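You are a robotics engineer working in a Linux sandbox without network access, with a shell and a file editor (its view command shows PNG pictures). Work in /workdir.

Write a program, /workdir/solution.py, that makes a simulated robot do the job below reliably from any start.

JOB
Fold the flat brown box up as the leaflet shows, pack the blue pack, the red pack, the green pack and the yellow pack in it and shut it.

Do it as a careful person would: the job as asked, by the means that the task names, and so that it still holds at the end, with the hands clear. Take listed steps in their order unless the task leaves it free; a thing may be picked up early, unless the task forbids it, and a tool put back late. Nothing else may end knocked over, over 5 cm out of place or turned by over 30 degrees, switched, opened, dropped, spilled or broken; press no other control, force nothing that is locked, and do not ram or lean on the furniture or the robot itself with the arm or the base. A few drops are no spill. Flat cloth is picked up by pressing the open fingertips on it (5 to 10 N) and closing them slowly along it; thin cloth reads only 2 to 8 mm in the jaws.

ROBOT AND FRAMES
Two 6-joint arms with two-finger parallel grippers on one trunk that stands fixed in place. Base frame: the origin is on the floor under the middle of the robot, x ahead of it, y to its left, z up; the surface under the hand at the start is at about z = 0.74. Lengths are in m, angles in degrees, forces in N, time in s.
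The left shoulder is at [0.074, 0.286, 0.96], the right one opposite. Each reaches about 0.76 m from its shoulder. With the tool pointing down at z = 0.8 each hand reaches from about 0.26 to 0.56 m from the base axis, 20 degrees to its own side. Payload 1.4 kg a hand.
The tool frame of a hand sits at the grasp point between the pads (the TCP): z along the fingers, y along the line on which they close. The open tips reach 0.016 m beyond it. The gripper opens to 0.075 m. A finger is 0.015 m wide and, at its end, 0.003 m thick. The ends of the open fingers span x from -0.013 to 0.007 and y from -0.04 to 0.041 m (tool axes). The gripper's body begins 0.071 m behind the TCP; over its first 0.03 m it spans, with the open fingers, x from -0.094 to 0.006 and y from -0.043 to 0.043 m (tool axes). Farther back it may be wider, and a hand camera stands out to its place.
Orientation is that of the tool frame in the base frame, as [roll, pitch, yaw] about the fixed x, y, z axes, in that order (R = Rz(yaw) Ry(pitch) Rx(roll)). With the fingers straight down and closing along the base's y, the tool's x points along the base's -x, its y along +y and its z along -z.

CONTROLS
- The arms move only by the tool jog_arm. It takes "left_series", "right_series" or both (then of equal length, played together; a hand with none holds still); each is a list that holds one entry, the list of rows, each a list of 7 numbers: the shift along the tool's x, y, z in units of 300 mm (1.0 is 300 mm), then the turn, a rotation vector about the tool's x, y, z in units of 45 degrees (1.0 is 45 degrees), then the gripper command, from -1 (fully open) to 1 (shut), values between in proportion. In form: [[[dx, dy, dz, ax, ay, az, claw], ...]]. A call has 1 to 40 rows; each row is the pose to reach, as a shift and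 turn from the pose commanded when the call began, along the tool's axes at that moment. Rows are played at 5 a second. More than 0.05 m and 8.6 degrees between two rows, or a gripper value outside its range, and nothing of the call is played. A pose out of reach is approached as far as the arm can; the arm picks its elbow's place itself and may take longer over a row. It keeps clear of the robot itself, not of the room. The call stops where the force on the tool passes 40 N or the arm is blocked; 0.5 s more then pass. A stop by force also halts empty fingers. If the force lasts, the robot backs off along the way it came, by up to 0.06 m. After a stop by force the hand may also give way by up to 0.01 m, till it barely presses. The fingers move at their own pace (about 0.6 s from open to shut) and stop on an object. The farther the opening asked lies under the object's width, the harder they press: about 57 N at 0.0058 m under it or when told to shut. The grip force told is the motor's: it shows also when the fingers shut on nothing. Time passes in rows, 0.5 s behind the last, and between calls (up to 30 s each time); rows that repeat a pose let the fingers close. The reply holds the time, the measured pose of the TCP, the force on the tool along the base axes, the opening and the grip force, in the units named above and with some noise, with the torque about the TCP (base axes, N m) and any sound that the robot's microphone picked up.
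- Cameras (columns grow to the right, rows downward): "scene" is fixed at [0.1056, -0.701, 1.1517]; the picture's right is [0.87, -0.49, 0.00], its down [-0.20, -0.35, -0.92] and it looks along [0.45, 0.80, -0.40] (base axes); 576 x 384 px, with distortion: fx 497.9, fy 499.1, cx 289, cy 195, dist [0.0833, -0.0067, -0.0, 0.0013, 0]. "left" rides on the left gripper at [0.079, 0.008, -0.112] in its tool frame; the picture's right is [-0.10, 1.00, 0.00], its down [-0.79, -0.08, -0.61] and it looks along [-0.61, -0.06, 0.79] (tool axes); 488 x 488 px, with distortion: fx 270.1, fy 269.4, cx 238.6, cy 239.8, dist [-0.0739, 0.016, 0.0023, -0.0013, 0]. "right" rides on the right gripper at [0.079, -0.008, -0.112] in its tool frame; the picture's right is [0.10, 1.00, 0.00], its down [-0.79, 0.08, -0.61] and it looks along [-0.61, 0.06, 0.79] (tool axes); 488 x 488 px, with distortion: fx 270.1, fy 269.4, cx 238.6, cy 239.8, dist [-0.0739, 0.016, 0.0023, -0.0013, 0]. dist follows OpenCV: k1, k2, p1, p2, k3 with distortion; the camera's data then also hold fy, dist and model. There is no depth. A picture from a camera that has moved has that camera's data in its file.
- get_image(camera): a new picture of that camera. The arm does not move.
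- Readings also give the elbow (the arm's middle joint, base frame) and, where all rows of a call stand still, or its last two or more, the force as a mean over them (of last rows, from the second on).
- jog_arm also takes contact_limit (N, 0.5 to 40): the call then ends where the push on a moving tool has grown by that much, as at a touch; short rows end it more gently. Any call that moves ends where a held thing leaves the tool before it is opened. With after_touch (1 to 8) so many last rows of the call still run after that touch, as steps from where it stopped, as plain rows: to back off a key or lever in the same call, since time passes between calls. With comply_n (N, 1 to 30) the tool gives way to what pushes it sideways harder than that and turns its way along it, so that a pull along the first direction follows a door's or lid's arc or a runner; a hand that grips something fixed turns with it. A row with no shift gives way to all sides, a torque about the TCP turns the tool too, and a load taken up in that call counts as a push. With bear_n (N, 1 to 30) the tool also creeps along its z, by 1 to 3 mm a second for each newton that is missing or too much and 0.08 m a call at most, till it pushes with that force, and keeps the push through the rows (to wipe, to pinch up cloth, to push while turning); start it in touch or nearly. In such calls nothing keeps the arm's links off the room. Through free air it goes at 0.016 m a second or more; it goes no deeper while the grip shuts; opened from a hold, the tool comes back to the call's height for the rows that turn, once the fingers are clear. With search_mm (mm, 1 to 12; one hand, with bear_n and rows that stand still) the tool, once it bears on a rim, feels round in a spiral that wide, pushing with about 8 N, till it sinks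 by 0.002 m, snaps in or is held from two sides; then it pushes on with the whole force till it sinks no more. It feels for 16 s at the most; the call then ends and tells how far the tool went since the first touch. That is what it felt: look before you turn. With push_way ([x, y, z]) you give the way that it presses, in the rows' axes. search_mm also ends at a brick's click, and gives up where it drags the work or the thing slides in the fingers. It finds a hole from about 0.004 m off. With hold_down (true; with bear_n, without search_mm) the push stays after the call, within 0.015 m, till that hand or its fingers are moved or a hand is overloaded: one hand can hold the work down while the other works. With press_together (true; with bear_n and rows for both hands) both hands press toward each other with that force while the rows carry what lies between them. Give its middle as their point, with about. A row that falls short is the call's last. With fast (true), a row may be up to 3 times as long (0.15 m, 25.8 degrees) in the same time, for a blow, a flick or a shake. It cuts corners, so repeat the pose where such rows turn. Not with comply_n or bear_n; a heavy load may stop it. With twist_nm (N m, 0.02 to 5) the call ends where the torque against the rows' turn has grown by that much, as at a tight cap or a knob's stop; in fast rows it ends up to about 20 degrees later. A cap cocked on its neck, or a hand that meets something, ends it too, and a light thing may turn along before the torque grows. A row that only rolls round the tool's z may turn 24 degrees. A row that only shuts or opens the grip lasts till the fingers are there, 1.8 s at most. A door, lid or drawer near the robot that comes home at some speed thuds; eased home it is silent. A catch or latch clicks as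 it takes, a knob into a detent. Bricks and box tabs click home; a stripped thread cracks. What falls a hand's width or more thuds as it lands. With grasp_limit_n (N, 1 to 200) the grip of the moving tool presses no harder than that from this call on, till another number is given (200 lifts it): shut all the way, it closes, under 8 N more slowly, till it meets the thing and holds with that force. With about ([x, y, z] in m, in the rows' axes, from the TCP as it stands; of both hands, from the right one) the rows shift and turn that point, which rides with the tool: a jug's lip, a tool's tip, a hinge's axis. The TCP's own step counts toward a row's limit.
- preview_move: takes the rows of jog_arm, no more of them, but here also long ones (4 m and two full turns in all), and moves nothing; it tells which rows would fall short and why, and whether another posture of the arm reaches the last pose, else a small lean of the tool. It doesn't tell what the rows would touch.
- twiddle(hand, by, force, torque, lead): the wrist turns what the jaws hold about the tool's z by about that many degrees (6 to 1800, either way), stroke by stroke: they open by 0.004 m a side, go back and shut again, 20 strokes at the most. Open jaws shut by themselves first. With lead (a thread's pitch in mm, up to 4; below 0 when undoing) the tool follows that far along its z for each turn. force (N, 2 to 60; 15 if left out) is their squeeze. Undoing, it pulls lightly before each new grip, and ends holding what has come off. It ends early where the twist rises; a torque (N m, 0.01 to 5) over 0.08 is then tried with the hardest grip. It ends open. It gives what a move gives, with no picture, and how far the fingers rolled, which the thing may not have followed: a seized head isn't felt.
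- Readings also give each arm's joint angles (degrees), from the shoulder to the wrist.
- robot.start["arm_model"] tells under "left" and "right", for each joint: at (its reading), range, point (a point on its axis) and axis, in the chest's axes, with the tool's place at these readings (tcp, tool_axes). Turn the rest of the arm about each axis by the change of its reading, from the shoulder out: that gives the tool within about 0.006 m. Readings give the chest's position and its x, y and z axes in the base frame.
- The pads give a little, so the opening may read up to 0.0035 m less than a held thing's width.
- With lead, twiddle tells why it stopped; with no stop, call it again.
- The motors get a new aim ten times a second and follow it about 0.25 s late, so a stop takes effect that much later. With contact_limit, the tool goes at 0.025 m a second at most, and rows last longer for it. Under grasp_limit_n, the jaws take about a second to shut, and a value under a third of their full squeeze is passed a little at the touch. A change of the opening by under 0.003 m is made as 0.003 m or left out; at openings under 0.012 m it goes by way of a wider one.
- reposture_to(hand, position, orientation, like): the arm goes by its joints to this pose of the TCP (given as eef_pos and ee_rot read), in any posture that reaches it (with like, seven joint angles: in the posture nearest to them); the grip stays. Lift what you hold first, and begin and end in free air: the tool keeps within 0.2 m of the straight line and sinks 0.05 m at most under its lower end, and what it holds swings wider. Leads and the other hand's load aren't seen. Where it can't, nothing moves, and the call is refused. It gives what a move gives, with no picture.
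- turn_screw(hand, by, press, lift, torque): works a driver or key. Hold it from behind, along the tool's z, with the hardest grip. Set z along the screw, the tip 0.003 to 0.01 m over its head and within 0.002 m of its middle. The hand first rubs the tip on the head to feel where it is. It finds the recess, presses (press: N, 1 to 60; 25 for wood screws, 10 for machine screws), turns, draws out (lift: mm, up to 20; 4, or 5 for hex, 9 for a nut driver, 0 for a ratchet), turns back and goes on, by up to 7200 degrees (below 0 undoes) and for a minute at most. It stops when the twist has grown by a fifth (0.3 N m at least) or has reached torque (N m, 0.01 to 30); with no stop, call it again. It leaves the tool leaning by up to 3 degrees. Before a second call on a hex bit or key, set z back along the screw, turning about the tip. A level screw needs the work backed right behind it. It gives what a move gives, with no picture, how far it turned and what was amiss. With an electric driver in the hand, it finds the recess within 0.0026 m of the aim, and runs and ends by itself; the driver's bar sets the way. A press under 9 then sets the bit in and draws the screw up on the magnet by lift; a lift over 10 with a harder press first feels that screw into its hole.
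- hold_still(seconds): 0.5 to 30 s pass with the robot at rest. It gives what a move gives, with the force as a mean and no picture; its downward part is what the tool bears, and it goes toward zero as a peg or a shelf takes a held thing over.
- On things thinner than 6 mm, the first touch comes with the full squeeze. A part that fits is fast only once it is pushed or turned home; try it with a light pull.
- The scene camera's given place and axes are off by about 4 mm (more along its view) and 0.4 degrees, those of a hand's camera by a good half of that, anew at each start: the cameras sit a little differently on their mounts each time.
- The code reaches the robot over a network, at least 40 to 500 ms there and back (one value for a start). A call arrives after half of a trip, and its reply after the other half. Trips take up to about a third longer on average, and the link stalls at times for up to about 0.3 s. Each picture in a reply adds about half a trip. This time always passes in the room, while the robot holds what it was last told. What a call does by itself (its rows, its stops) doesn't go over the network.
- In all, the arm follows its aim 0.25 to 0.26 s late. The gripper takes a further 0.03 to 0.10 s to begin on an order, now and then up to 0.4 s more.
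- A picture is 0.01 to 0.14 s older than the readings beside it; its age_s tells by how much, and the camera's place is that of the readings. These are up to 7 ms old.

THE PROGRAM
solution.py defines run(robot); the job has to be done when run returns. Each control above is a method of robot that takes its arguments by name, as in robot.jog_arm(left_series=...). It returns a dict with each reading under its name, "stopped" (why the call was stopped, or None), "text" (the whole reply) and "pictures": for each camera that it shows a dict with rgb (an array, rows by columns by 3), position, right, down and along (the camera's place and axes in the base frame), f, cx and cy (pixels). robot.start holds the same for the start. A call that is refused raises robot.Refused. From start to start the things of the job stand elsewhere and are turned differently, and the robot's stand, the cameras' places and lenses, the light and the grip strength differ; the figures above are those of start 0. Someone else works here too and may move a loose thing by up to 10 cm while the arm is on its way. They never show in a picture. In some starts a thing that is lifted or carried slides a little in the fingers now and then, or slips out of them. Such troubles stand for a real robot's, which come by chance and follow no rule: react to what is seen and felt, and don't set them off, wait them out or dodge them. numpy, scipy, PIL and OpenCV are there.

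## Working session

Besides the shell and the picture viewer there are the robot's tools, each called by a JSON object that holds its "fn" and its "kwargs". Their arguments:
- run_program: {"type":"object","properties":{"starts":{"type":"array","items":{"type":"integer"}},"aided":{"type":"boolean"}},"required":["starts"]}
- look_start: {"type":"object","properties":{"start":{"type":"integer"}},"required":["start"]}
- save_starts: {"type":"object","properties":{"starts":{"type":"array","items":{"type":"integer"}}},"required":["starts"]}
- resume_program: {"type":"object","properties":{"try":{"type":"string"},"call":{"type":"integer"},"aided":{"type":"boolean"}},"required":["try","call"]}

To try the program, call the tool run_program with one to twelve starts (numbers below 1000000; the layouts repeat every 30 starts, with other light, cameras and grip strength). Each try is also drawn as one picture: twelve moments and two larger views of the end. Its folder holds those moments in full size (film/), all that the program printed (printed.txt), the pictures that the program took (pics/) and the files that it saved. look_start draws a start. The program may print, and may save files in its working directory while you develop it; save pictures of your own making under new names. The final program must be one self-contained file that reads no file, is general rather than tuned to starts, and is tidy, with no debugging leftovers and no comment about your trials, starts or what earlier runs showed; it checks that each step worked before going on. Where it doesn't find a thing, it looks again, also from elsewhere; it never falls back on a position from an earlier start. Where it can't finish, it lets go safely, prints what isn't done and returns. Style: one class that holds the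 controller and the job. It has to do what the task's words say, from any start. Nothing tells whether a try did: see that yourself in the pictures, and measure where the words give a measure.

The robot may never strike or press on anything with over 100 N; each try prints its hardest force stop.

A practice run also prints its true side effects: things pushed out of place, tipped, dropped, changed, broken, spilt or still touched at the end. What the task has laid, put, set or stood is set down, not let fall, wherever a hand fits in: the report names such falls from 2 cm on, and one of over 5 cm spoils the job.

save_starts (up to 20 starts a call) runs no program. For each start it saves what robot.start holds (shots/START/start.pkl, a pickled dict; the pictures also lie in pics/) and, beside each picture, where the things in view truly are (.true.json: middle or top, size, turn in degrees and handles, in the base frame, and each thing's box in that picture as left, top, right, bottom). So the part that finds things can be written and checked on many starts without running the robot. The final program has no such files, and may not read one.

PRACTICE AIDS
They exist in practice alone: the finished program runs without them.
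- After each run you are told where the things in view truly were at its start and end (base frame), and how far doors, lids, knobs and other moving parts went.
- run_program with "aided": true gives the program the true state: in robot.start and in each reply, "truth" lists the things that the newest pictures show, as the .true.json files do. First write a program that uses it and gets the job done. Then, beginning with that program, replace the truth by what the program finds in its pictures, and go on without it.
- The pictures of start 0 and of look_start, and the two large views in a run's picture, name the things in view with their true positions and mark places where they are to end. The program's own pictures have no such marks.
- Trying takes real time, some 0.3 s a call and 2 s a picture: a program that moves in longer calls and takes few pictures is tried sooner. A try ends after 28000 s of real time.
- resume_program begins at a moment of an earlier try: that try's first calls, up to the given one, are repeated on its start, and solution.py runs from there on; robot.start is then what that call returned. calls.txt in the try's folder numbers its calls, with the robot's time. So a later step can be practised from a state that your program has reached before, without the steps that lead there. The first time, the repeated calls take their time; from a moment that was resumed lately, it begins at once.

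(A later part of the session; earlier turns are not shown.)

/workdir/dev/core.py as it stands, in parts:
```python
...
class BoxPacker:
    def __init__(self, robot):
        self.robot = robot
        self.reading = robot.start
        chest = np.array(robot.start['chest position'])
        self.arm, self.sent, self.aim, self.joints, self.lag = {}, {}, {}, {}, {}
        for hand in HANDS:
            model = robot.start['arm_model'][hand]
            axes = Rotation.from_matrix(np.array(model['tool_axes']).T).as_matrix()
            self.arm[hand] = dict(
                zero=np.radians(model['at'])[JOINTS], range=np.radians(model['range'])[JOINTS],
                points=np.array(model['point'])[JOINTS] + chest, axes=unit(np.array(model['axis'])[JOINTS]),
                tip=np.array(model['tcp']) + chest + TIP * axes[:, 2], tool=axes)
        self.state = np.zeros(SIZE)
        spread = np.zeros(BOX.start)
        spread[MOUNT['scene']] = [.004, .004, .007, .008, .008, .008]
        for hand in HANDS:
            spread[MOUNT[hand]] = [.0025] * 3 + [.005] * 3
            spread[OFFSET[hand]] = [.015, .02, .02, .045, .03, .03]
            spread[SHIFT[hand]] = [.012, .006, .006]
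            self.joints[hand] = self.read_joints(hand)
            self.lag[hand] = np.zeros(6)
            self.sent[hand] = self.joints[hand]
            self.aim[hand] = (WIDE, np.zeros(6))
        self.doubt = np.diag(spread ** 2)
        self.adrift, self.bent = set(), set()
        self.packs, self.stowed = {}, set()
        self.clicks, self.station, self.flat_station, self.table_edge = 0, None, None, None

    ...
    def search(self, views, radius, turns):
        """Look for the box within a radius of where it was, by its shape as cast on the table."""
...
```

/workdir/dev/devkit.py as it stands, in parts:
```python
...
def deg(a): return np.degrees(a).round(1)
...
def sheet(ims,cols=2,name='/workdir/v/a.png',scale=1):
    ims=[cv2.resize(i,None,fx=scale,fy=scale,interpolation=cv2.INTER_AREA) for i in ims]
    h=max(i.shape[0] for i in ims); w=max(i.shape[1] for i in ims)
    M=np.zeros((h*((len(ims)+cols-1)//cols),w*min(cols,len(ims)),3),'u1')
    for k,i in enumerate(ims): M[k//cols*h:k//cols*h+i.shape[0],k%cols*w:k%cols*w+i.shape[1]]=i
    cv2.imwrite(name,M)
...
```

```bash
cd /workdir; ./t 086_start4 'fold the sides' 42 130 'swung'; for d in runs/08[356]_*; do echo $d $(sed -n '/fold the sides/,/DONE fold the sides/p' $d/out.txt | grep -E 'est' | grep -oE '(LS|RS) [0-9]+' | tr '\n' ' ') '|' $(grep -A2 -m1 '^lifted' $d/out.txt | grep -oE '(LS|RS) [0-9]+' | tr '\n' ' ') $(grep -c stuck $d/out.txt); done
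```

```text
===== fold the sides up
top 26 l tip [-115.1 54.6 9.1] err [-17.2 4.6 -9. ] F [-4. -1. 26.] w 41.3 N 15.5
 27 true 0.488 0.014 0 LS 36
 30 true 0.496 0.013 0 LS 20
 est [0.93 0.93] [0.495 0.01 ] 0 LS 14 LBE -4
top 35 l tip [-88. 51.5 -1.2] err [8.7 1.5 -19.3] F [1. -2. 25.] w 2.6 N 17.6
 36 true 0.500 0.012 0 LS 119
 39 true 0.515 0.010 0 LS 65
 est [0.6 1. ] [0.497 0.004] 0 LS 90
half 42 l tip [-67.7 1.9 8.8] err [1.9 1.9 -7.5] F [-5. -0. 26.] w 56.6 N 0.1
closed 43 l tip [-44.4 7. 4.6] err [11.6 7. -5.6] F [-4. 1. 28.] w 27.8 N 0.2
flat 44 l tip [-56.7 4.5 2.2] err [-0.1 4.5 -6.2] F [-2. -1. 23.] w 28.2 N 2.2
flat 45 l tip [-60.3 4.8 0.9] err [-3.3 4.8 -5.6] F [-2. -1. 24.] w 26.6 N 4.7
 48 true 0.515 0.010 0 LS 76
 est [0.97 0.98] [0.514 0.006] 0 LS 76
gripped 53 l tip [-96.9 1.1 18.5] err [0. 0. 0.] F [-0. 0. 2.] w 2.2 N 32.6
slid 54 l tip [-183.2 293.7 19.1] err [0. 0. 0.] F [1. -1. -1.] w 2.2 N 32.4
 57 true 0.428 0.299 0 LS 76
 est [0.95 0.99] [0.427 0.297] 0 LS 77
top 72 l tip [60.6 -2.2 -8.1] err [-35. -2.2 -27.3] F [3. 0. 22.] w 0.0 N 0.0
 73 true 0.424 0.298 0 LS 76 RS 13
 76 true 0.425 0.298 0 LS 76 RS 13
 est [0.94 0.97] [0.425 0.296] 0 LS 75 RS 13
top 80 l tip [79.9 -6.9 4.5] err [-14.6 -6.9 -14.7] F [8. 1. 19.] w 40.6 N 13.7
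 81 true 0.401 0.299 -2 LS 75 RS 50
 84 true 0.405 0.298 -1 LS 75 RS 26
 est [0.95 1.01] [0.405 0.297] -1 LS 74 RS 25
top 89 l tip [67.2 -5.1 0.4] err [-24.2 -5.1 -18.9] F [3. 0. 21.] w 2.6 N 17.4
 90 true 0.396 0.297 -1 LS 75 RS 125
 TROUBLE 91 a move was cut short: stopped in row 2 (left hand): the force on the tool passed its limit at 40 N
 94 true 0.349 0.304 -5 LS 75 RS 70
 est [0.86 0.9 ] [0.349 0.302] -5 LS 73 RS 71
gripped 100 l tip [-102.6 -1. 16.3] err [0. 0. 0.] F [-0. -0. 1.] w 2.2 N 31.4
slid 101 l tip [-15.6 -1.4 18. ] err [0. 0. 0.] F [-1. -0. 0.] w 2.2 N 31.7
 104 true 0.431 0.304 0 LS 76 RS 69
 est [0.96 1.03] [0.43 0.302] 0 LS 77 RS 70
half 107 l tip [59.9 -1.8 5.8] err [-9.7 -1.8 -8.8] F [5. 0. 22.] w 57.0 N 0.1
closed 108 l tip [52.3 -2.1 1.6] err [-6.7 -2.1 -8.2] F [5. 1. 19.] w 33.6 N 4.5
flat 109 l tip [53.8 -1.3 -4.8] err [-6. -1.3 -12.4] F [1. -0. 23.] w 33.3 N 4.0
flat 110 l tip [61.7 -1.4 -3.9] err [1.4 -1.4 -9.2] F [1. -0. 24.] w 33.3 N 2.6
 113 true 0.420 0.304 -1 LS 76 RFE -5 RS 82 RBE -5
 est [0.96 1. ] [0.42 0.302] -1 LS 75 RS 83 RFE -6 RBE -4
runs/083_start26 | 0
runs/085_start1 RS 25 RS 78 RS 89 RS 87 RS 88 RS 88 RS 88 LS 22 RS 88 LS 71 RS 88 LS 89 RS 88 | 0
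runs/085_start13 LS 20 LS 70 LS 87 LS 87 LS 87 RS 25 LS 87 RS 70 LS 86 RS 81 | LS 82 RS 77 0
runs/085_start18 LS 26 LS 77 LS 88 LS 89 LS 89 LS 89 LS 88 LS 87 RS 20 LS 88 RS 36 LS 86 RS 76 LS 84 RS 82 | LS 81 RS 77 0
runs/085_start21 LS 16 LS 41 LS 82 LS 92 LS 87 LS 87 LS 88 LS 88 LS 88 LS 88 LS 87 RS 20 LS 87 RS 31 LS 88 RS 72 LS 89 RS 81 | 0
runs/085_start22 LS 24 LS 76 LS 88 LS 87 LS 86 RS 22 LS 85 RS 70 LS 86 RS 80 | LS 79 RS 77 0
runs/085_start26 LS 16 LS 73 LS 85 LS 86 LS 86 LS 85 RS 23 LS 84 RS 74 LS 84 RS 82 | LS 78 RS 76 8
runs/085_start3 LS 16 LS 35 LS 78 LS 87 LS 87 LS 87 RS 20 LS 86 RS 70 LS 86 RS 82 | LS 82 RS 77 0
runs/085_start9 LS 27 LS 69 LS 82 LS 78 LS 75 RS 9 LS 72 RS 27 LS 73 RS 70 LS 71 RS 86 | LS 77 RS 75 0
runs/086_start0 LS 34 LS 79 LS 88 LS 88 LS 88 RS 23 LS 87 RS 72 LS 87 RS 82 | LS 82 RS 76 0
runs/086_start1 RS 8 RS 37 RS 37 RS 76 RS 89 RS 87 RS 88 RS 88 RS 88 LS 23 RS 88 LS 42 RS 88 LS 42 RS 88 LS 79 RS 87 LS 89 RS 88 | RS 80 LS 82 0
runs/086_start11 LS 15 LS 26 LS 64 LS 84 LS 84 LS 84 LS 84 RS 9 LS 81 RS 25 LS 81 RS 67 LS 81 RS 79 | LS 78 RS 75 1
runs/086_start21 LS 17 LS 64 LS 82 LS 82 LS 81 RS 12 LS 80 RS 24 LS 80 RS 69 LS 80 RS 81 | LS 77 RS 76 0
runs/086_start26 LS 14 LS 43 LS 81 LS 86 LS 86 LS 86 RS 14 LS 84 RS 30 LS 83 RS 75 LS 82 RS 82 | LS 79 RS 76 0
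runs/086_start4 LS 14 LS 90 LS 76 LS 77 LS 75 RS 13 LS 74 RS 25 LS 73 RS 71 LS 77 RS 70 LS 75 RS 83 | LS 72 RS 77 2
runs/086_start7 LS 22 LS 72 LS 85 LS 86 LS 84 RS 24 LS 83 RS 71 LS 83 RS 81 | LS 80 RS 75 0
runs/086_start8 LS 22 LS 74 LS 87 LS 87 LS 87 RS 22 LS 87 RS 73 LS 87 RS 82 | LS 79 RS 77 0
```

```bash
cd /workdir; cat > dev/p36.py <<'EOF'
import re,glob,sys,numpy as np
rows=[]
for d in sorted(glob.glob('/workdir/runs/%s_*'%sys.argv[1])):
    L=open(d+'/out.txt').read().split('\n'); step=''
    for a,b in zip(L,L[1:]):
        if a.startswith('====='): step=a[6:]
        m=re.match(r'\s+(\d+) true ([\d.]+) ([-\d.]+) (-?\d+)(.*)',a); n=re.match(r'\s+est \[([^\]]*)\] \[([^\]]*)\] (-?\d+)(.*)',b)
        if m and n:
            sh=[float(x) for x in n[1].split()]; p=np.array([float(x) for x in n[2].split()]); t=np.array([float(m[2]),float(m[3])])
            T=dict(re.findall(r'([A-Z]+) (-?\d+)',m[5])); E=dict(re.findall(r'([A-Z]+) (-?\d+)',n[4]))
            bad={k:(T.get(k,0),E.get(k,0)) for k in set(T)|set(E) if k not in('IW','WT') and k in T and abs(int(T.get(k,0))-int(E.get(k,0)))>12}
            rows.append((sh[0],d.split('/')[-1],m[1],step,sh,np.round((p-t)*1e3),bad))
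s=np.array([r[0] for r in rows]); print(len(s),np.histogram(s,[0,.5,.6,.7,.75,.8,.85,.9,2])[0])
for r in sorted(rows,key=lambda r:r[0]):
    if r[0]<.74 or np.abs(r[5]).max()>11: print(*r[1:])
EOF
python3 dev/p36.py '08[56]' | cut -c1-170 | head -70
```

```text
671 [  2   4  16  14  34  69 114 418]
086_start4 543 lock the front wall [0.16] [ -1. -12.] {'LS': ('47', '88'), 'LFE': ('61', '90'), 'FW': ('54', '90')}
086_start4 716 lock the front wall [0.18] [ -6. -21.] {'LS': ('53', '88'), 'RFE': ('76', '90'), 'LFE': ('52', '90'), 'FW': ('40', '90')}
085_start9 367 fold the wings and the flap [0.55, 0.75] [-3.  1.] {}
086_start1 67 fold the sides up [0.55, 0.95] [1. 4.] {'RFE': ('-20', '-5')}
086_start21 45 fold the sides up [0.57, 0.92] [2. 1.] {}
086_start21 158 fold the ears in [0.59, 0.94] [2. 0.] {}
086_start4 39 fold the sides up [0.6, 1.0] [-18.  -6.] {'LS': ('65', '90')}
086_start1 415 fold the wings and the flap [0.63, 0.96] [3. 5.] {}
086_start4 342 lock the front wall [0.63] [  9. -28.] {'LS': ('61', '88')}
086_start4 806 lock the front wall [0.64] [ -3. -50.] {'LS': ('70', '83'), 'RFE': ('75', '90'), 'LFE': ('30', '90')}
086_start1 406 fold the wings and the flap [0.65, 0.91] [2. 4.] {}
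086_start26 396 fold the wings and the flap [0.66, 1.0] [6. 7.] {}
086_start7 358 fold the wings and the flap [0.66, 0.96] [4. 2.] {}
085_start18 368 fold the wings and the flap [0.67, 0.95] [1. 7.] {}
086_start4 634 lock the front wall [0.67] [ -2. -48.] {'LS': ('71', '84'), 'RFE': ('75', '90'), 'LFE': ('31', '90')}
086_start7 165 fold the ears in [0.68, 0.95] [-1.  0.] {}
086_start8 42 fold the sides up [0.68, 0.9] [-4.  0.] {}
085_start3 359 fold the wings and the flap [0.69, 1.01] [1. 1.] {}
085_start3 368 fold the wings and the flap [0.69, 1.0] [2. 1.] {}
086_start11 53 fold the sides up [0.69, 0.99] [-2. -2.] {}
086_start8 30 fold the sides up [0.69, 0.98] [-4. -1.] {}
086_start8 362 fold the wings and the flap [0.69, 0.93] [-7.  1.] {'LBE': ('88', '75')}
086_start0 213 lock the front wall [0.7, 0.93] [-1. -4.] {}
086_start11 394 fold the wings and the flap [0.71, 0.98] [-1.  1.] {}
086_start11 420 fold the wings and the flap [0.71, 0.98] [ 4. -1.] {}
086_start11 429 fold the wings and the flap [0.71, 0.99] [4. 0.] {}
086_start26 361 fold the wings and the flap [0.71, 0.91] [2. 7.] {'LLW': ('87', '105')}
085_start22 242 lock the front wall [0.72, 0.96] [-4.  0.] {}
086_start1 35 fold the sides up [0.72, 0.85] [-5.  3.] {'RS': ('24', '8')}
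085_start1 118 fold the sides up [0.73, 0.81] [-2.  4.] {'LBE': ('-20', 0)}
086_start11 377 fold the wings and the flap [0.73, 0.96] [0. 1.] {}
086_start26 404 fold the wings and the flap [0.73, 1.01] [6. 7.] {}
086_start4 446 lock the front wall [0.96] [  0. -17.] {'FW': ('70', '88')}
```

```bash
cd /workdir; grep -h -A1 '^squeezed' runs/08[56]_*/out.txt | sed -e 's/  */ /g' -e 's/ rot \[[^]]*\]//' | grep -v '^--' | paste - - | sed -e 's/true [0-9. -]*//' | cut -c1-170; ./t 086_start11 '^pinned' 48 120 '^ est|swung'
```

```text
squeezed 282 r tip [-47.1 -70.5 28.2] err [3.9 1. 9.2] F [-1. -2. 7.] w 8.4 N 36.1	 283 IW 124 WT 54 LFE 90 LBE 91 FW 91 LS 87 RFE 90 RS 87 RBE 86
squeezed 302 r tip [-50.8 -72.8 19. ] err [ 0.2 -1.3 -0. ] F [-0. -1. 5.] w 8.4 N 29.9	 303 LFE 90 RBE 86 LBE 89 LS 88 RS 88 FW 91 WT 57 IW 122 RFE 90
squeezed 280 r tip [-50.3 -69.8 27.7] err [0.7 1.7 8.7] F [-1. -2. 9.] w 9.5 N 51.7	 281 LBE 86 IW 125 LS 87 WT 51 LFE 90 FW 91 RFE 90 RS 87 RBE 89
squeezed 290 r tip [-47.4 -72.1 23.3] err [ 3.6 -0.6 4.3] F [-1. -3. 6.] w 8.0 N 43.9	 291 IW 122 LFE 90 WT 57 LBE 90 FW 91 LS 88 RFE 90 RS 88 RBE 89
squeezed 280 r tip [-47.7 -71.9 24. ] err [ 3.3 -0.4 5. ] F [-1. -2. 6.] w 8.4 N 37.3	 281 LFE 90 IW 122 LBE 87 WT 56 FW 91 LS 88 RFE 90 RS 88 RBE 86
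squeezed 254 r tip [-59.7 -88.8 9. ] err [ -8.7 -17.3 -10. ] F [-2. -6. 4.] w 9.1 N 34.1	 255 LFE 90 LS 88 LBE 88 RBE 89 FW 91 WT 58 IW 122 RS 88 RFE 90
squeezed 317 r tip [-50.7 -69.7 26.6] err [0.3 1.8 7.6] F [-2. -3. 8.] w 9.1 N 30.5	 318 RFE 90 IW 124 RS 87 WT 52 LBE 87 RBE 86 FW 91 LS 87 LFE 90
squeezed 344 r tip [-54.2 -69.8 18.7] err [-3.2 1.7 -0.3] F [-1. -1. 5.] w 8.4 N 39.5	 345 LBE 86 IW 120 WT 59 LS 88 LFE 90 FW 91 RFE 90 RS 88 RBE 87
squeezed 293 r tip [-49.4 -69.2 21.6] err [1.6 2.3 2.6] F [-0. -1. 6.] w 8.6 N 31.7	 294 LBE 90 LS 88 LFE 90 RBE 87 RS 88 FW 91 WT 57 IW 122 RFE 90
squeezed 297 r tip [-55. -70. 24.] err [-4. 1.5 5. ] F [-2. -2. 8.] w 10.2 N 32.5	 298 LFE 90 LBE 89 LS 87 RBE 89 IW 124 FW 91 WT 49 RFE 90 RS 87
squeezed 337 r tip [-60.1 -70.2 20.4] err [-9.1 1.3 1.4] F [-1. -2. 6.] w 5.4 N 48.3	 338 LFE 90 IW 15 WT -7 FW 90 LS 61 LBE 88 RFE 90 RS 77 RBE 86
squeezed 441 r tip [-50.8 -64.6 33.8] err [ 0.2 6.9 14.8] F [-2. -3. 9.] w 46.1 N 39.7	 442 LFE 102 IW 96 WT 6 FW 71 LS 76 LBE 87 RFE 89 RS 78 RBE 86
squeezed 538 r tip [-60.8 -99.7 27.1] err [ -9.8 -28.2 8.1] F [-5. -7. 12.] w 15.4 N 37.5	 539 LFE 57 IW 40 WT 15 FW 46 LS 52 LBE 87 RFE 77 RS 80 RBE 86
squeezed 629 r tip [ -59.3 -120.6 6.9] err [ -8.3 -49.1 -12.1] F [ -3. -12. 6.] w 9.0 N 35.5	 630 LFE 31 IW 76 WT 18 LS 72 LBE 87 RFE 75 RS 82 RBE 86
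squeezed 711 r tip [ -62.8 -103.4 24.1] err [-11.8 -31.9 5.1] F [-4. -8. 12.] w 17.6 N 34.3	 712 LFE 51 IW 33 WT 27 FW 38 LS 56 LBE 87 RFE 75 RS 82 RBE 86
squeezed 801 r tip [ -59.7 -118.8 8.5] err [ -8.7 -47.3 -10.5] F [ -4. -12. 7.] w 11.5 N 33.5	 802 LFE 33 IW 69 WT 24 LS 70 LBE 87 RFE 75 RS 83 RBE 85
squeezed 283 r tip [-49.6 -68.1 24.7] err [1.4 3.4 5.7] F [-1. -2. 8.] w 8.7 N 31.9	 284 LFE 90 LBE 88 IW 123 WT 54 FW 91 LS 87 RFE 90 RS 87 RBE 88
squeezed 283 r tip [-47. -68.2 27.3] err [4. 3.3 8.3] F [-1. -2. 9.] w 9.9 N 27.9	 284 LBE 88 LS 87 RBE 89 LFE 90 RS 87 FW 91 WT 49 IW 124 RFE 90
pinned 283 l tip [-18.5 24.2 5. ] err [-6.5 -0.8 -2. ] F [-4. 2. 28.] w 39.1 N 0.2
unrefined 284 r tip [-55.2 -85.9 109.9] err [0. 0. 0.] F [-1. -1. 0.] w 51.2 N 0.0
refined 286 r tip [-57.6 -84. 109.1] err [0. 0. 0.] F [-1. -1. 0.] w 51.2 N 0.0
 286 true 0.432 0.193 0 LBE 86 IW 21 WT 6 LS 84 LFE 75 RFE 77 RS 79 RBE 87
down 288 r tip [-54.2 -184.3 3. ] err [0. 0. 0.] F [-0. -1. 1.] w 3.7 N 0.1
lifted 289 r tip [-49.9 -82.9 64.6] err [1.1 -0.4 0.6] F [-1. -2. 1.] w 49.6 N 0.0
 290 true 0.432 0.193 0 LBE 86 IW 33 WT 14 LS 78 LFE 88 FW 84 RFE 88 RS 75 RBE 87
roll 6 291 r tip [-51.3 -79.7 53.5] err [-0.3 -4.2 -3.5] F [-1. -2. 6.] w 49.9 N 0.5
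roll 5 292 r tip [-51.2 -74.4 50.6] err [-0.2 -2.5 1.4] F [-2. -3. 7.] w 49.6 N 0.6
roll 5 293 r tip [-51.1 -70.3 48.7] err [-0.1 -0.7 7.2] F [-2. -4. 9.] w 43.7 N 0.4
roll 8 294 r tip [-51.4 -70.4 47.8] err [-0.3 1.3 6.3] F [-1. -0. 11.] w 44.0 N 1.1
roll 9 295 r tip [-52.1 -71.9 46.6] err [-1.1 1.8 5.1] F [0. 1. 11.] w 44.0 N 1.6
roll 11 296 r tip [-53.1 -68.5 47.7] err [-2.1 -1.1 13.4] F [-3. -5. 18.] w 36.0 N 0.9
roll 15 297 r tip [-54.6 -69.7 44.3] err [-3.6 -0.3 10. ] F [-1. 0. 19.] w 36.3 N 2.4
roll 15 298 r tip [-54.6 -70.1 43.6] err [-3.6 1.2 9.3] F [-1. 1. 18.] w 36.3 N 2.2
roll 15 299 r tip [-52.3 -65.8 46.2] err [-1.3 0.1 17.4] F [-4. -4. 23.] w 28.2 N 0.1
roll 15 300 r tip [-54.7 -66.6 43.8] err [-3.7 1.2 15. ] F [-2. 0. 20.] w 28.2 N 1.6
roll 15 301 r tip [-54.6 -66.8 43.4] err [-3.6 3.1 14.6] F [-2. 1. 20.] w 28.2 N 1.1
 TROUBLE 301 the inner wall is stuck on the ears
 308 true 0.420 0.231 -10 LBE 86 IW 26 WT 24 LS 84 LFE 83 FW 54 RFE 79 RS 79 RBE 87
gripped 313 l tip [93.2 1.6 18.5] err [0. 0. 0.] F [-1. 0. 3.] w 2.2 N 32.8
slid 314 l tip [95.2 1. 19.1] err [0. 0. 0.] F [-2. 1. 0.] w 2.2 N 33.0
 317 true 0.419 0.231 -10 LBE 86 IW 26 WT 24 LS 83 LFE 82 FW 52 RFE 79 RS 79 RBE 87
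gripped 322 l tip [-102.1 -0.7 18.6] err [0. 0. 0.] F [-0. 0. 3.] w 2.2 N 32.3
slid 323 l tip [-79.6 -51.8 19.7] err [0. 0. 0.] F [-2. 1. 0.] w 2.2 N 32.1
 326 true 0.434 0.192 0 LBE 86 IW 26 WT 24 LS 84 LFE 81 FW 47 RFE 77 RS 78 RBE 87
MARK 326 before roll t 644.2
pinned 328 l tip [-19.6 24.8 3.7] err [-7.6 -0.2 -3.3] F [-4. 0. 29.] w 39.7 N 0.0
unrefined 329 r tip [-56.8 -82.9 107.9] err [0. 0. 0.] F [-1. -1. -0.] w 49.9 N 0.1
refined 331 r tip [-58.4 -81.3 108.5] err [0. 0. 0.] F [-1. -1. -0.] w 49.9 N 0.1
 331 true 0.434 0.192 0 LBE 86 IW 26 WT 24 LS 84 LFE 81 FW 47 RFE 77 RS 78 RBE 87
down 333 r tip [-53.8 -184. 3.2] err [0. 0. 0.] F [-0. -1. 2.] w 3.7 N 0.1
lifted 334 r tip [-50.7 -78. 66.1] err [0.3 4.4 2.1] F [-1. -2. 1.] w 50.5 N 0.0
 335 true 0.434 0.192 -1 LBE 86 IW 31 WT 30 LS 80 LFE 87 FW 79 RFE 86 RS 75 RBE 87
roll 6 336 r tip [-53.8 -77.2 53. ] err [-2.8 -1.7 -4.1] F [-1. -1. 5.] w 50.8 N 1.2
roll 5 337 r tip [-53.4 -68.8 50.1] err [-2.4 3.2 0.8] F [-1. -2. 5.] w 48.0 N 1.1
roll 5 338 r tip [-53.5 -63.1 47.5] err [-2.5 6.6 6. ] F [-2. -1. 6.] w 44.0 N 0.7
roll 7 339 r tip [-53.5 -63.8 45.1] err [-2.5 7.9 3.7] F [-0. 1. 7.] w 44.3 N 2.1
roll 8 340 r tip [-53.3 -62.1 40.7] err [-2.3 5.3 6.4] F [-2. -1. 11.] w 36.0 N 2.2
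roll 10 341 r tip [-55.4 -67.8 32.5] err [-4.4 1.6 -1.9] F [1. 4. 7.] w 36.3 N 2.3
roll 9 342 r tip [-54. -65.1 23.3] err [-3. 0.7 -5.5] F [-0. 0. 8.] w 27.0 N 1.9
roll 8 343 r tip [-54.3 -66.9 20.8] err [-3.3 2.1 -2.5] F [-1. -0. 7.] w 20.8 N 3.0
squeezed 344 r tip [-54.2 -69.8 18.7] err [-3.2 1.7 -0.3] F [-1. -1. 5.] w 8.4 N 39.5
 345 true 0.434 0.192 -1 LBE 86 IW 120 WT 59 LS 88 LFE 90 FW 91 RFE 90 RS 88 RBE 87
MARK 345 squeezed t 679.0
chosen 8 55 347 l tip [70.9 60.8 109.3] err [-4. -0.3 -0.6] F [-3. -1. -0.] w 40.0 N 0.1
 349 true 0.434 0.192 0 LBE 86 IW 120 WT 60 LS 88 LFE 90 FW 91 RFE 90 RS 88 RBE 87
press 350 l tip [50.4 -71.6 48.9] err [-4.6 1.4 -2.1] F [-2. 0. 18.] w 17.0 N 0.1
```

```bash
cd /workdir; grep -A3 '^unrefined' runs/086_*/out.txt | grep -E 'refined|est|true' | sed -e 's/  */ /g' -e 's/ err.*//' -e 's/runs.086_//' -e 's/.out.txt//' | awk '{if($0~/unrefined/) printf "\n%s", $0; else if ($0~/est/) printf " %s %s %s %s %s",$3,$4,$5,$6,$7; else if ($0~/true/) printf " | %s %s",$4,$5; else {sub(/.*tip/,""); printf " ->%s",$0}}' | cut -c1-170; echo; ./t 086_start0 '^pinned' 32 120 '^ est|swung'; grep -A1 -B1 'true.*IW 5[0-9]' runs/086_start4/out.txt | grep est | head -3
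```

```text
start0:unrefined 236 r tip [-52.6 -83.9 109.8] -> [-57. -84.1 110.6] | 0.436 0.198 [0.93 0.96] [0.435 0.198] 0
start1:unrefined 302 r tip [-57.6 -83.6 108.3] -> [-61.6 -84.7 107.6] | 0.431 0.189 [0.93 0.99] [0.434 0.194] 0
start11:unrefined 284 r tip [-55.2 -85.9 109.9] -> [-57.6 -84. 109.1] | 0.432 0.193 [0.94 0.96] [0.434 0.191] 0
start11:unrefined 329 r tip [-56.8 -82.9 107.9] -> [-58.4 -81.3 108.5] | 0.434 0.192 [0.82 0.98] [0.435 0.19 ]
start21:unrefined 275 r tip [-55.3 -84.8 110.2] -> [-56.6 -82.9 111.7] | 0.430 0.191 [0.98 0.98] [0.431 0.192] 0
start26:unrefined 277 r tip [-58.5 -90.2 100.8] -> [-49.8 -98.4 99.4] | 0.428 0.182 [0.91 0.95] [0.43 0.191] -1
start4:unrefined 282 r tip [-55.3 -85.2 107.7] -> [-55.4 -84.5 106.3] | 0.432 0.193 [0.91 1. ] [0.433 0.191]
start4:unrefined 326 r tip [-55.3 -84.2 108.1] -> [-58.2 -82.8 108. ] | 0.430 0.189 [0.95 0.97] [0.432 0.188] 0
start4:unrefined 384 r tip [-56.4 -86.1 108.1] -> [-57.2 -86.1 107.5] | 0.430 0.191 [0.78 0.99] [0.431 0.191] -2
start4:unrefined 426 r tip [-55.5 -84.8 107.5] -> [-56.4 -86.6 107.9] | 0.429 0.187 [0.88 0.97] [0.431 0.186] 0
start4:unrefined 525 r tip [-56. -84.9 107.2] -> [-57.6 -86.8 108. ] | 0.431 0.190 [0.82 0.95] [0.432 0.187] 0
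start4:unrefined 616 r tip [-54.9 -84.4 107.8] -> [-56. -85.3 108.6] | 0.432 0.188 [0.98 0.95] [0.433 0.185] -1
start4:unrefined 698 r tip [-54.1 -85.7 107.9] -> [-54.9 -85.2 108.1] | 0.431 0.191 [0.96 0.93] [0.431 0.188] 0
start4:unrefined 788 r tip [-55.8 -84.1 108.1] -> [-55.2 -83.5 108.2] | 0.431 0.189 [0.98 0.94] [0.431 0.186] 0
start7:unrefined 266 r tip [-52.8 -84. 110.1] -> [-52. -85.3 110.1] | 0.429 0.189 [0.91 0.98] [0.431 0.189] 0
start8:unrefined 266 r tip [-55. -82.6 107.3] -> [-58.1 -80.4 107.8] | 0.437 0.192 [0.89 0.95] [0.433 0.192] 0

pinned 235 l tip [-16.6 24.5 1.7] err [-4.6 -0.5 -5.3] F [-4. 0. 26.] w 39.4 N 0.2
unrefined 236 r tip [-52.6 -83.9 109.8] err [0. 0. 0.] F [-1. -1. 0.] w 49.9 N 0.1
refined 238 r tip [-57. -84.1 110.6] err [0. 0. 0.] F [-1. -1. 0.] w 49.9 N 0.1
 238 true 0.436 0.198 0 LFE 79 LS 88 LBE 88 RBE 89 WT 6 IW 23 RS 82 RFE 76
down 240 r tip [-51.1 -184.2 3.8] err [0. 0. 0.] F [-1. -1. 1.] w 2.4 N 0.1
lifted 241 r tip [-49.1 -83.1 63.5] err [1.9 -0.6 -0.5] F [-0. -4. 2.] w 49.7 N 0.0
 242 true 0.436 0.198 0 LFE 88 LS 82 LBE 88 RBE 89 FW 82 WT 15 IW 36 RS 76 RFE 87
roll 6 243 r tip [-49.4 -74.5 54.6] err [1.6 1. -2.5] F [-2. -1. 6.] w 49.9 N 1.1
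roll 5 244 r tip [-49.4 -68.6 53.4] err [1.6 3.4 4.2] F [-1. -2. 6.] w 47.0 N 0.6
roll 7 245 r tip [-49.9 -64.9 47.4] err [1.1 4.7 5.9] F [-2. -2. 8.] w 44.4 N 1.2
roll 8 246 r tip [-50.3 -66. 42.4] err [0.7 5.7 1. ] F [1. 2. 8.] w 44.4 N 1.5
roll 9 247 r tip [-50.9 -66.9 35.8] err [0.1 0.5 1.5] F [-1. -0. 9.] w 37.7 N 2.2
roll 9 248 r tip [-50.3 -63.7 36.4] err [0.7 2.1 7.6] F [-2. -1. 11.] w 27.6 N 1.2
roll 11 249 r tip [-51.2 -64.5 34. ] err [-0.2 3.3 5.2] F [0. 2. 12.] w 27.8 N 1.5
roll 13 250 r tip [-51.4 -65.9 32.2] err [-0.4 3.9 3.4] F [0. 3. 13.] w 27.8 N 1.8
roll 14 252 r tip [-48.1 -63.6 29.4] err [2.9 5.4 6.1] F [-1. -0. 2.] w 20.2 N 2.4
roll 15 253 r tip [-58.1 -80.1 10.8] err [-7.1 -9.1 -12.5] F [1. 3. 9.] w 20.6 N 4.6
squeezed 254 r tip [-59.7 -88.8 9. ] err [-8.7 -17.3 -10. ] F [-2. -6. 4.] w 9.1 N 34.1
 255 true 0.429 0.177 0 1 LFE 90 LS 88 LBE 88 RBE 89 FW 91 WT 58 IW 122 RS 88 RFE 90
MARK 255 squeezed t 531.1
chosen 8 55 257 l tip [69. 62.3 108.9] err [-4.3 -0.5 0. ] F [-2. 0. -0.] w 39.8 N 0.1
 259 true 0.429 0.185 0 LFE 90 LS 88 LBE 88 RBE 89 FW 91 WT 59 IW 120 RS 88 RFE 90
press 260 l tip [52. -70.8 47.8] err [-2.9 2.2 -3.2] F [-2. 1. 18.] w 19.0 N 0.0
eased 262 r tip [-59.3 -70.3 5.2] err [-9.8 -10.9 -13.8] F [-0. -1. 9.] w 9.6 N 5.5
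press 19 263 l tip [52.2 -69.9 46.3] err [-2.8 3.1 -4.7] F [-1. 0. 20.] w 18.7 N 0.1
press 22 264 l tip [51.3 -69.7 45.3] err [-3.7 3.3 -5.7] F [-2. 1. 23.] w 19.0 N 0.0
press 25 265 l tip [50.7 -68.3 42.5] err [-4.3 4.7 -8.5] F [-3. 1. 27.] w 19.0 N 0.1
 call 266 None ['heard: click, click']
press 28 266 l tip [48.5 -66.7 38.6] err [-6.5 6.3 -12.4] F [-3. 1. 28.] w 19.0 N 0.0
 275 true 0.426 0.186 0 LFE 90 LS 89 LBE 88 RBE 89 FW 90 WT 78 IW 101 RS 89 RFE 90
MARK 275 DONE lock the front wall t 575.1
===== fold the wings and the flap
    est [0.95 0.99] [0.419 0.201] -5 FW 53 WT 22 IW 64 LS 76 LFE 74 LBE 86 RS 84 RFE 79 RBE 86
    est [0.86 0.99] [0.417 0.201] -5 FW 51 WT 22 IW 64 LS 76 LFE 74 LBE 86 RS 84 RFE 80 RBE 86
    est [0.83 1.  ] [0.43  0.187] 0 FW 50 WT 22 IW 64 LS 76 LFE 74 LBE 87 RS 83 RFE 81 RBE 86
```

```bash
cd /workdir; cat > dev/p37.py <<'EOF'
import re,glob,sys,numpy as np
for d in sorted(glob.glob('/workdir/runs/%s_*'%sys.argv[1])):
    L=open(d+'/out.txt').read().split('\n'); k=0
    for i,l in enumerate(L):
        if l.startswith('lifted'):
            k+=1
            if k>2: break
            T=dict(re.findall(r'([A-Z]+) (-?\d+)',L[i+1])); s=''
            for m in L[i+2:]:
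                if m.startswith('roll'):
                    t=[float(x) for x in re.search(r'tip \[([^\]]*)\]',m)[1].split()]; w=float(re.search(r' w ([\d.]+)',m)[1])
                    tilt=np.radians(np.interp(w,[20,28,36,44,48,50],[4,9,15,20,24,26]))
                    s+=' %.0f,%.0f'%(-t[1]-w/2*np.cos(tilt),t[2]+w/2*np.sin(tilt))
                elif 'TROUBLE' in m or m.startswith('squeezed'): s=('BAD' if 'TROUBLE' in m else 'ok ')+s; break
            print(d.split('/')[-1].replace('start',''),*['%s%s'%(q,T.get(q)) for q in('FW','IW','WT','LS','RS')],s)
EOF
python3 dev/p37.py '08[0-9]' | cut -c1-140
```

```text
081_12 FW90 IW34 WT11 LS79 RS75 ok  57,68 53,62 53,57 52,54 54,53 55,51 56,48 59,43 52,34 61,28
081_12 FW87 IW64 WT31 LS80 RS80 ok  43,47 44,51 49,36 51,29 58,25
081_17 FW84 IW31 WT15 LS80 RS75 ok  55,69 48,63 47,54 49,47 51,41 51,37 51,35 57,31 55,35 60,22
081_23 FW83 IW35 WT13 LS82 RS78 ok  54,67 48,63 47,53 49,47 50,43 49,38 50,35 54,31 55,25
081_26 FW72 IW39 WT17 LS77 RS74 BAD 55,65 49,61 44,57 44,55 45,54 48,51
084_1 FW84 IW35 WT14 LS83 RS83 ok  58,65 53,58 52,49 52,42 52,36 54,33 61,11
084_26 FW73 IW37 WT19 LS78 RS75 BAD 55,64 49,61 45,56 45,55 46,53 48,49 47,46 48,44 47,44 48,42 48,42 48,42 49,40 49,40
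084_26 FW67 IW35 WT32 LS83 RS78 ok  57,59 51,57 43,54 39,48 41,44 46,27 51,19
084_3 FW84 IW31 WT16 LS84 RS76 ok  54,69 51,64 49,53 50,46 52,43 50,32 54,29
084_36 FW86 IW36 WT13 LS79 RS78 ok  47,67 45,61 44,52 46,47 47,43 53,38 54,33 59,30 62,4
084_40 FW85 IW34 WT13 LS80 RS75 ok  54,67 49,62 47,56 49,51 51,42 50,38 51,35 55,33 59,27
084_44 FW86 IW32 WT15 LS80 RS75 ok  52,70 48,64 47,51 49,44 50,41 50,38 53,34 59,30 61,5
084_49 FW84 IW34 WT14 LS79 RS76 ok  55,66 53,62 52,57 52,52 53,48 54,45 55,43 50,35 56,31 55,17
084_54 FW84 IW28 WT18 LS75 RS75 BAD 55,67 50,63 49,58 49,57 51,55 51,54 51,51 51,51 50,49 51,48 51,48
084_54 FW78 IW26 WT35 LS76 RS77 ok  52,65 46,61 40,55 42,49 50,34 52,30 60,25
085_13 FW85 IW38 WT13 LS82 RS77 ok  53,68 49,63 47,52 49,46 51,42 53,37 51,33 57,29
085_18 FW84 IW36 WT16 LS81 RS77 ok  51,67 46,62 45,51 47,45 48,42 50,29 60,22
085_22 FW85 IW34 WT13 LS79 RS77 ok  54,66 51,62 50,55 50,51 51,48 53,44 54,42 50,32 54,27
085_26 FW76 IW33 WT19 LS78 RS76 BAD 60,60 60,57 58,54 60,49 61,48 63,47 62,45 64,43 65,43 64,44 65,42 66,42
085_26 FW86 IW20 WT10 LS83 RS79 BAD 68,51 65,51 64,51 63,50 64,49 65,47 64,46 67,44 68,44
085_3 FW89 IW24 WT18 LS82 RS77 ok  54,68 52,63 50,53 51,48 54,43 53,37 54,33 58,30 60,26
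085_9 FW86 IW36 WT12 LS77 RS75 ok  54,69 48,62 48,53 49,49 51,44 53,42 54,36 53,29 59,26
086_0 FW82 IW36 WT15 LS82 RS76 ok  52,65 47,63 44,55 45,50 49,41 50,38 51,36 52,34 54,30 70,12
086_1 FW86 IW32 WT16 LS82 RS80 ok  53,68 48,62 46,51 47,43 50,38 52,35 57,29
086_11 FW84 IW33 WT14 LS78 RS75 BAD 57,64 52,61 50,56 50,55 51,54 51,52 52,49 53,48 52,48 53,46 53,46
086_11 FW79 IW31 WT30 LS80 RS75 ok  54,64 47,60 42,55 43,53 45,45 50,37 52,25 57,22
086_21 FW85 IW29 WT15 LS77 RS76 ok  55,68 52,64 50,61 50,55 51,52 51,47 52,43 50,35 54,30 56,25
086_26 FW84 IW29 WT16 LS79 RS76 ok  56,63 54,61 54,57 53,55 53,53 54,47 54,45 55,43 55,38 56,35 56,30 56,26
086_4 FW84 IW32 WT15 LS72 RS77 BAD 54,68 48,63 46,58 47,55 47,54 47,51 49,47 49,46 47,47 49,46 49,45
086_4 FW90 IW52 WT10 LS73 RS80 ok  54,36 65,33 71,22 73,14 74,14
086_7 FW83 IW32 WT15 LS80 RS75 ok  54,68 49,63 46,56 47,52 49,42 50,39 51,37 52,34 55,26
086_8 FW84 IW31 WT15 LS79 RS77 ok  51,69 46,63 45,51 47,46 47,43 51,36 52,33 56,30 57,27
```

```bash
cd /workdir; ls runs/086_start26/view_4[5-8]*; sed -n '/pack the blue/,$p' runs/086_start26/out.txt | grep -E 'call 48[0-9]' | cut -c1-300; cd dev; cat > /tmp/v.py <<'EOF'
from devkit import *
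ims=[]
for f in sorted(glob.glob('/workdir/runs/086_start26/view_4[5-8]*_right.pkl'))[:6]:
    v=pickle.load(open(f,'rb'))['view']; im=v['rgb'][...,::-1].copy(); cv2.putText(im,f[-13:-4],(5,20),0,.6,(0,0,255),2); ims.append(im); print(f[-13:],np.round(v['position'],3),np.round(v['along'],2),deg(v['joints']))
sheet(ims,3,scale=.8)
EOF
PYTHONPATH=. python3 /tmp/v.py
```

```text
runs/086_start26/view_456_left.pkl
runs/086_start26/view_457_scene.pkl
runs/086_start26/view_460_right.pkl
runs/086_start26/view_462_right.pkl
runs/086_start26/view_469_right.pkl
runs/086_start26/view_471_right.pkl
runs/086_start26/view_473_right.pkl
runs/086_start26/view_480_right.pkl
runs/086_start26/view_486_right.pkl
runs/086_start26/view_488_right.pkl
  call 482 stopped in row 9 (right hand): the force on the tool passed its limit at 40 N (the readings are from after the stop); the commanded pose is now the measured one ['stopped in row 9 (right hand): the force on the tool passed its limit at 40 N (the readings are from after the stop); the commTraceback (most recent call last):
  File "/tmp/v.py", line 1, in <module>
    from devkit import *
  File "/workdir/dev/devkit.py", line 2, in <module>
    from core import *
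  File "/workdir/dev/core.py", line 7, in <module>
    import cv2
ModuleNotFoundError: No module named 'cv2'
```

View /workdir/v/a.png

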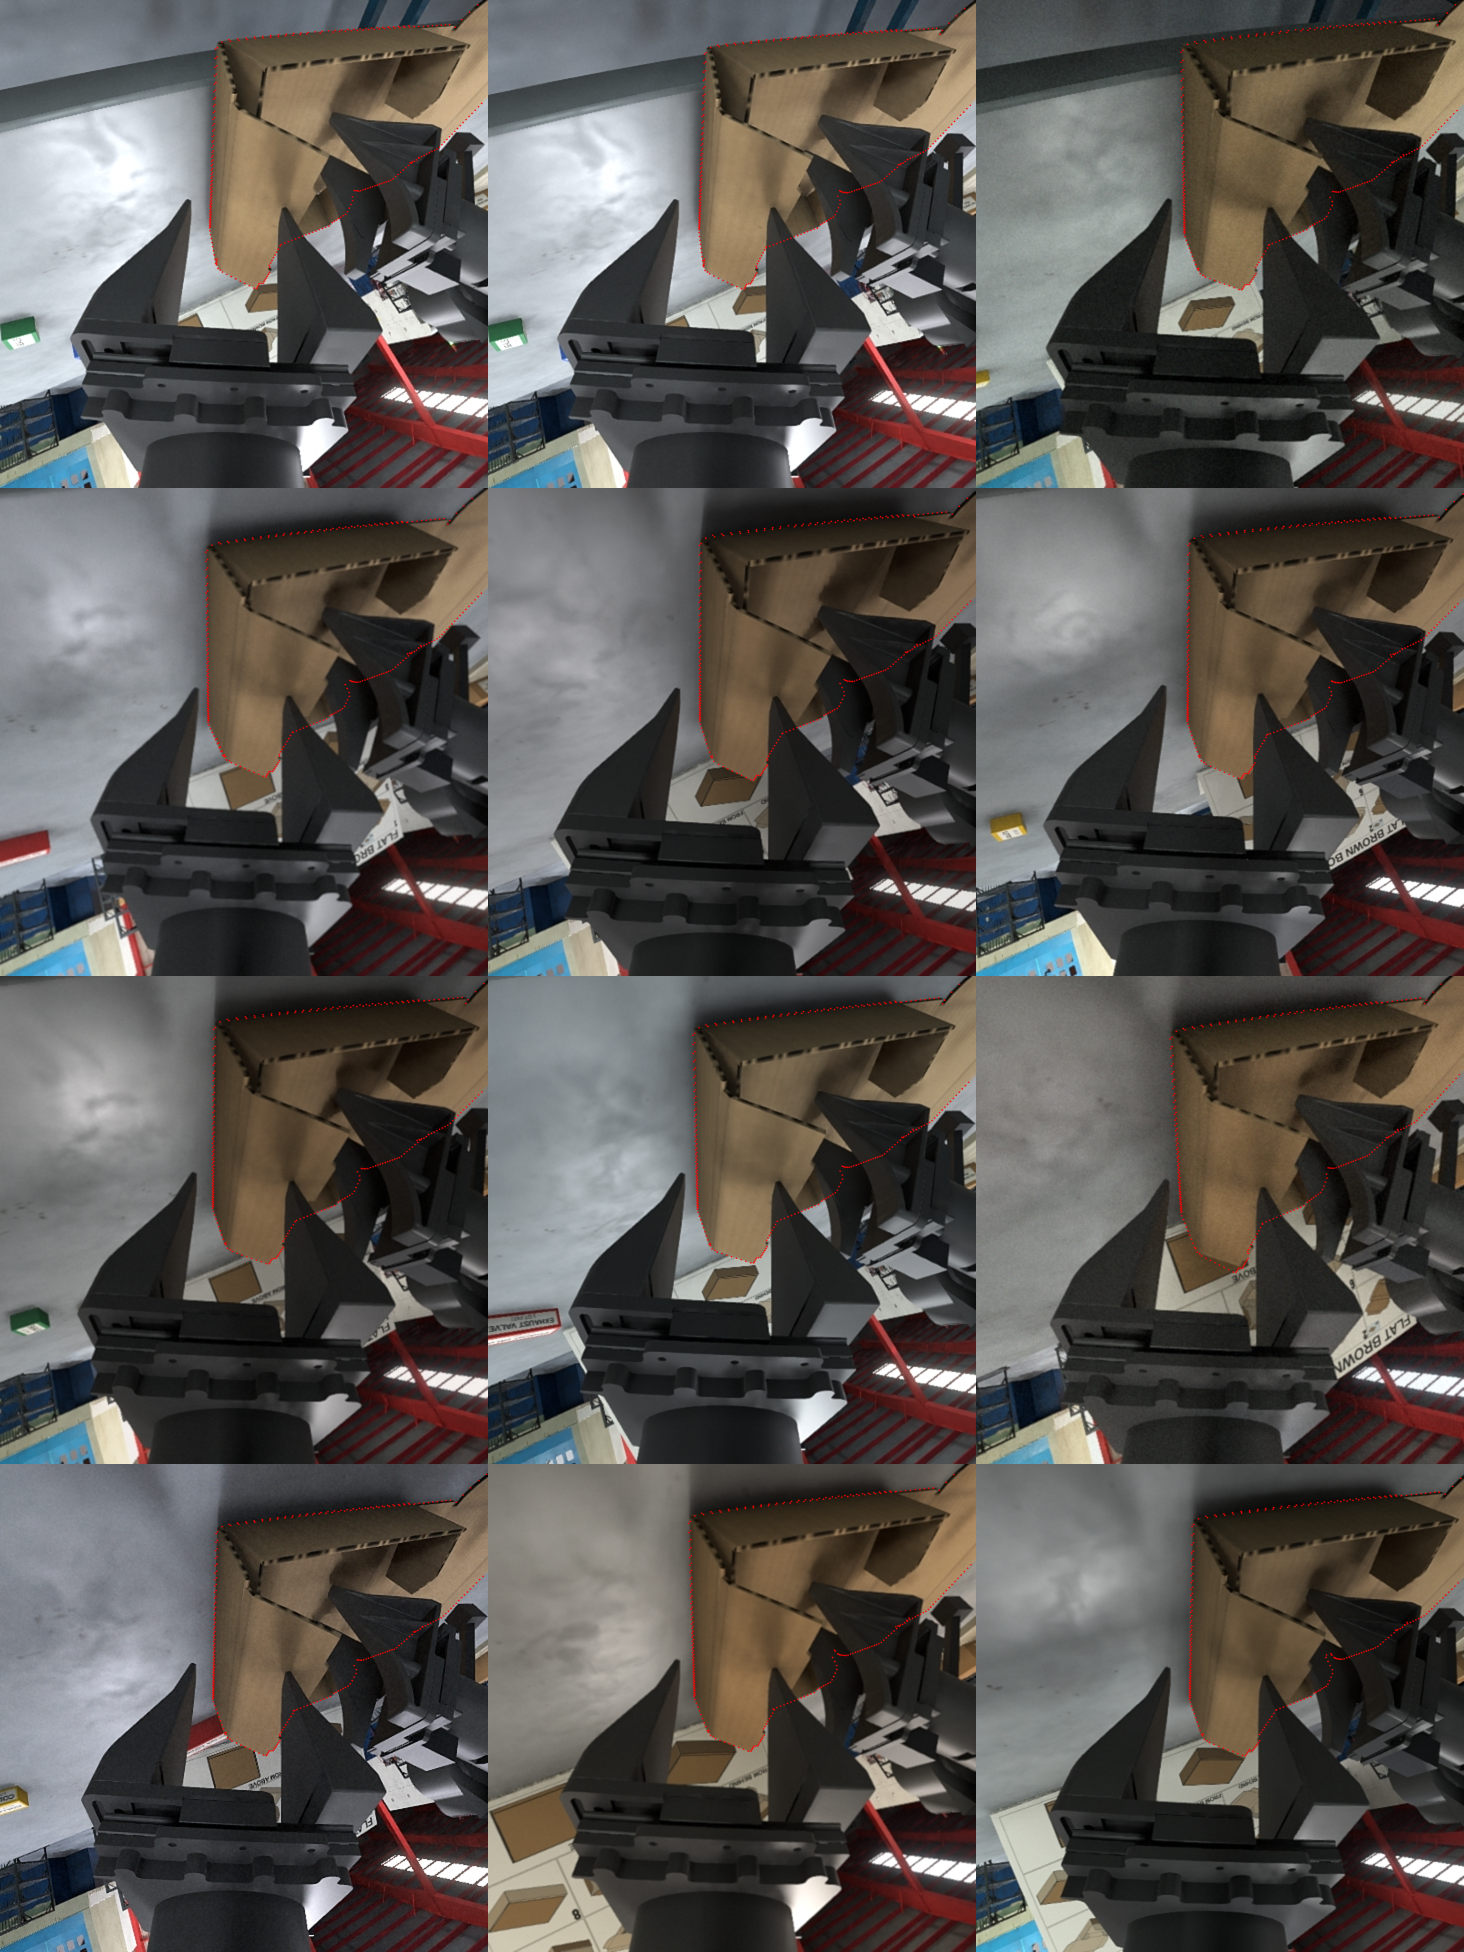

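```bash
cd /workdir/dev; cp /tmp/v.py p38.py; sed -i 's/scale=.8/scale=.7/' p38.py; python3 p38.py
```

```text
460_right.pkl [ 0.611 -0.215  0.855] [0.66 0.75 0.08] [ 10.6  66.9  43.9  17.8  61.1 -20.2]
462_right.pkl [ 0.476 -0.176  0.926] [ 0.94  0.28 -0.19] [16.5 41.8 74.2 22.7 90.4  4.8]
469_right.pkl [ 0.462 -0.174  0.927] [ 0.94  0.29 -0.19] [17.2 38.6 79.3 20.7 90.4  5.1]
471_right.pkl [ 0.629 -0.223  0.857] [0.74 0.67 0.09] [  9.3  76.5  24.6  25.1  64.9 -16.1]
473_right.pkl [ 0.482 -0.176  0.926] [ 0.94  0.27 -0.21] [16.3 43.9 70.6 25.1 90.5  4.9]
480_right.pkl [ 0.464 -0.174  0.928] [ 0.94  0.29 -0.19] [17.1 39.2 78.5 21.1 90.2  5.1]
```

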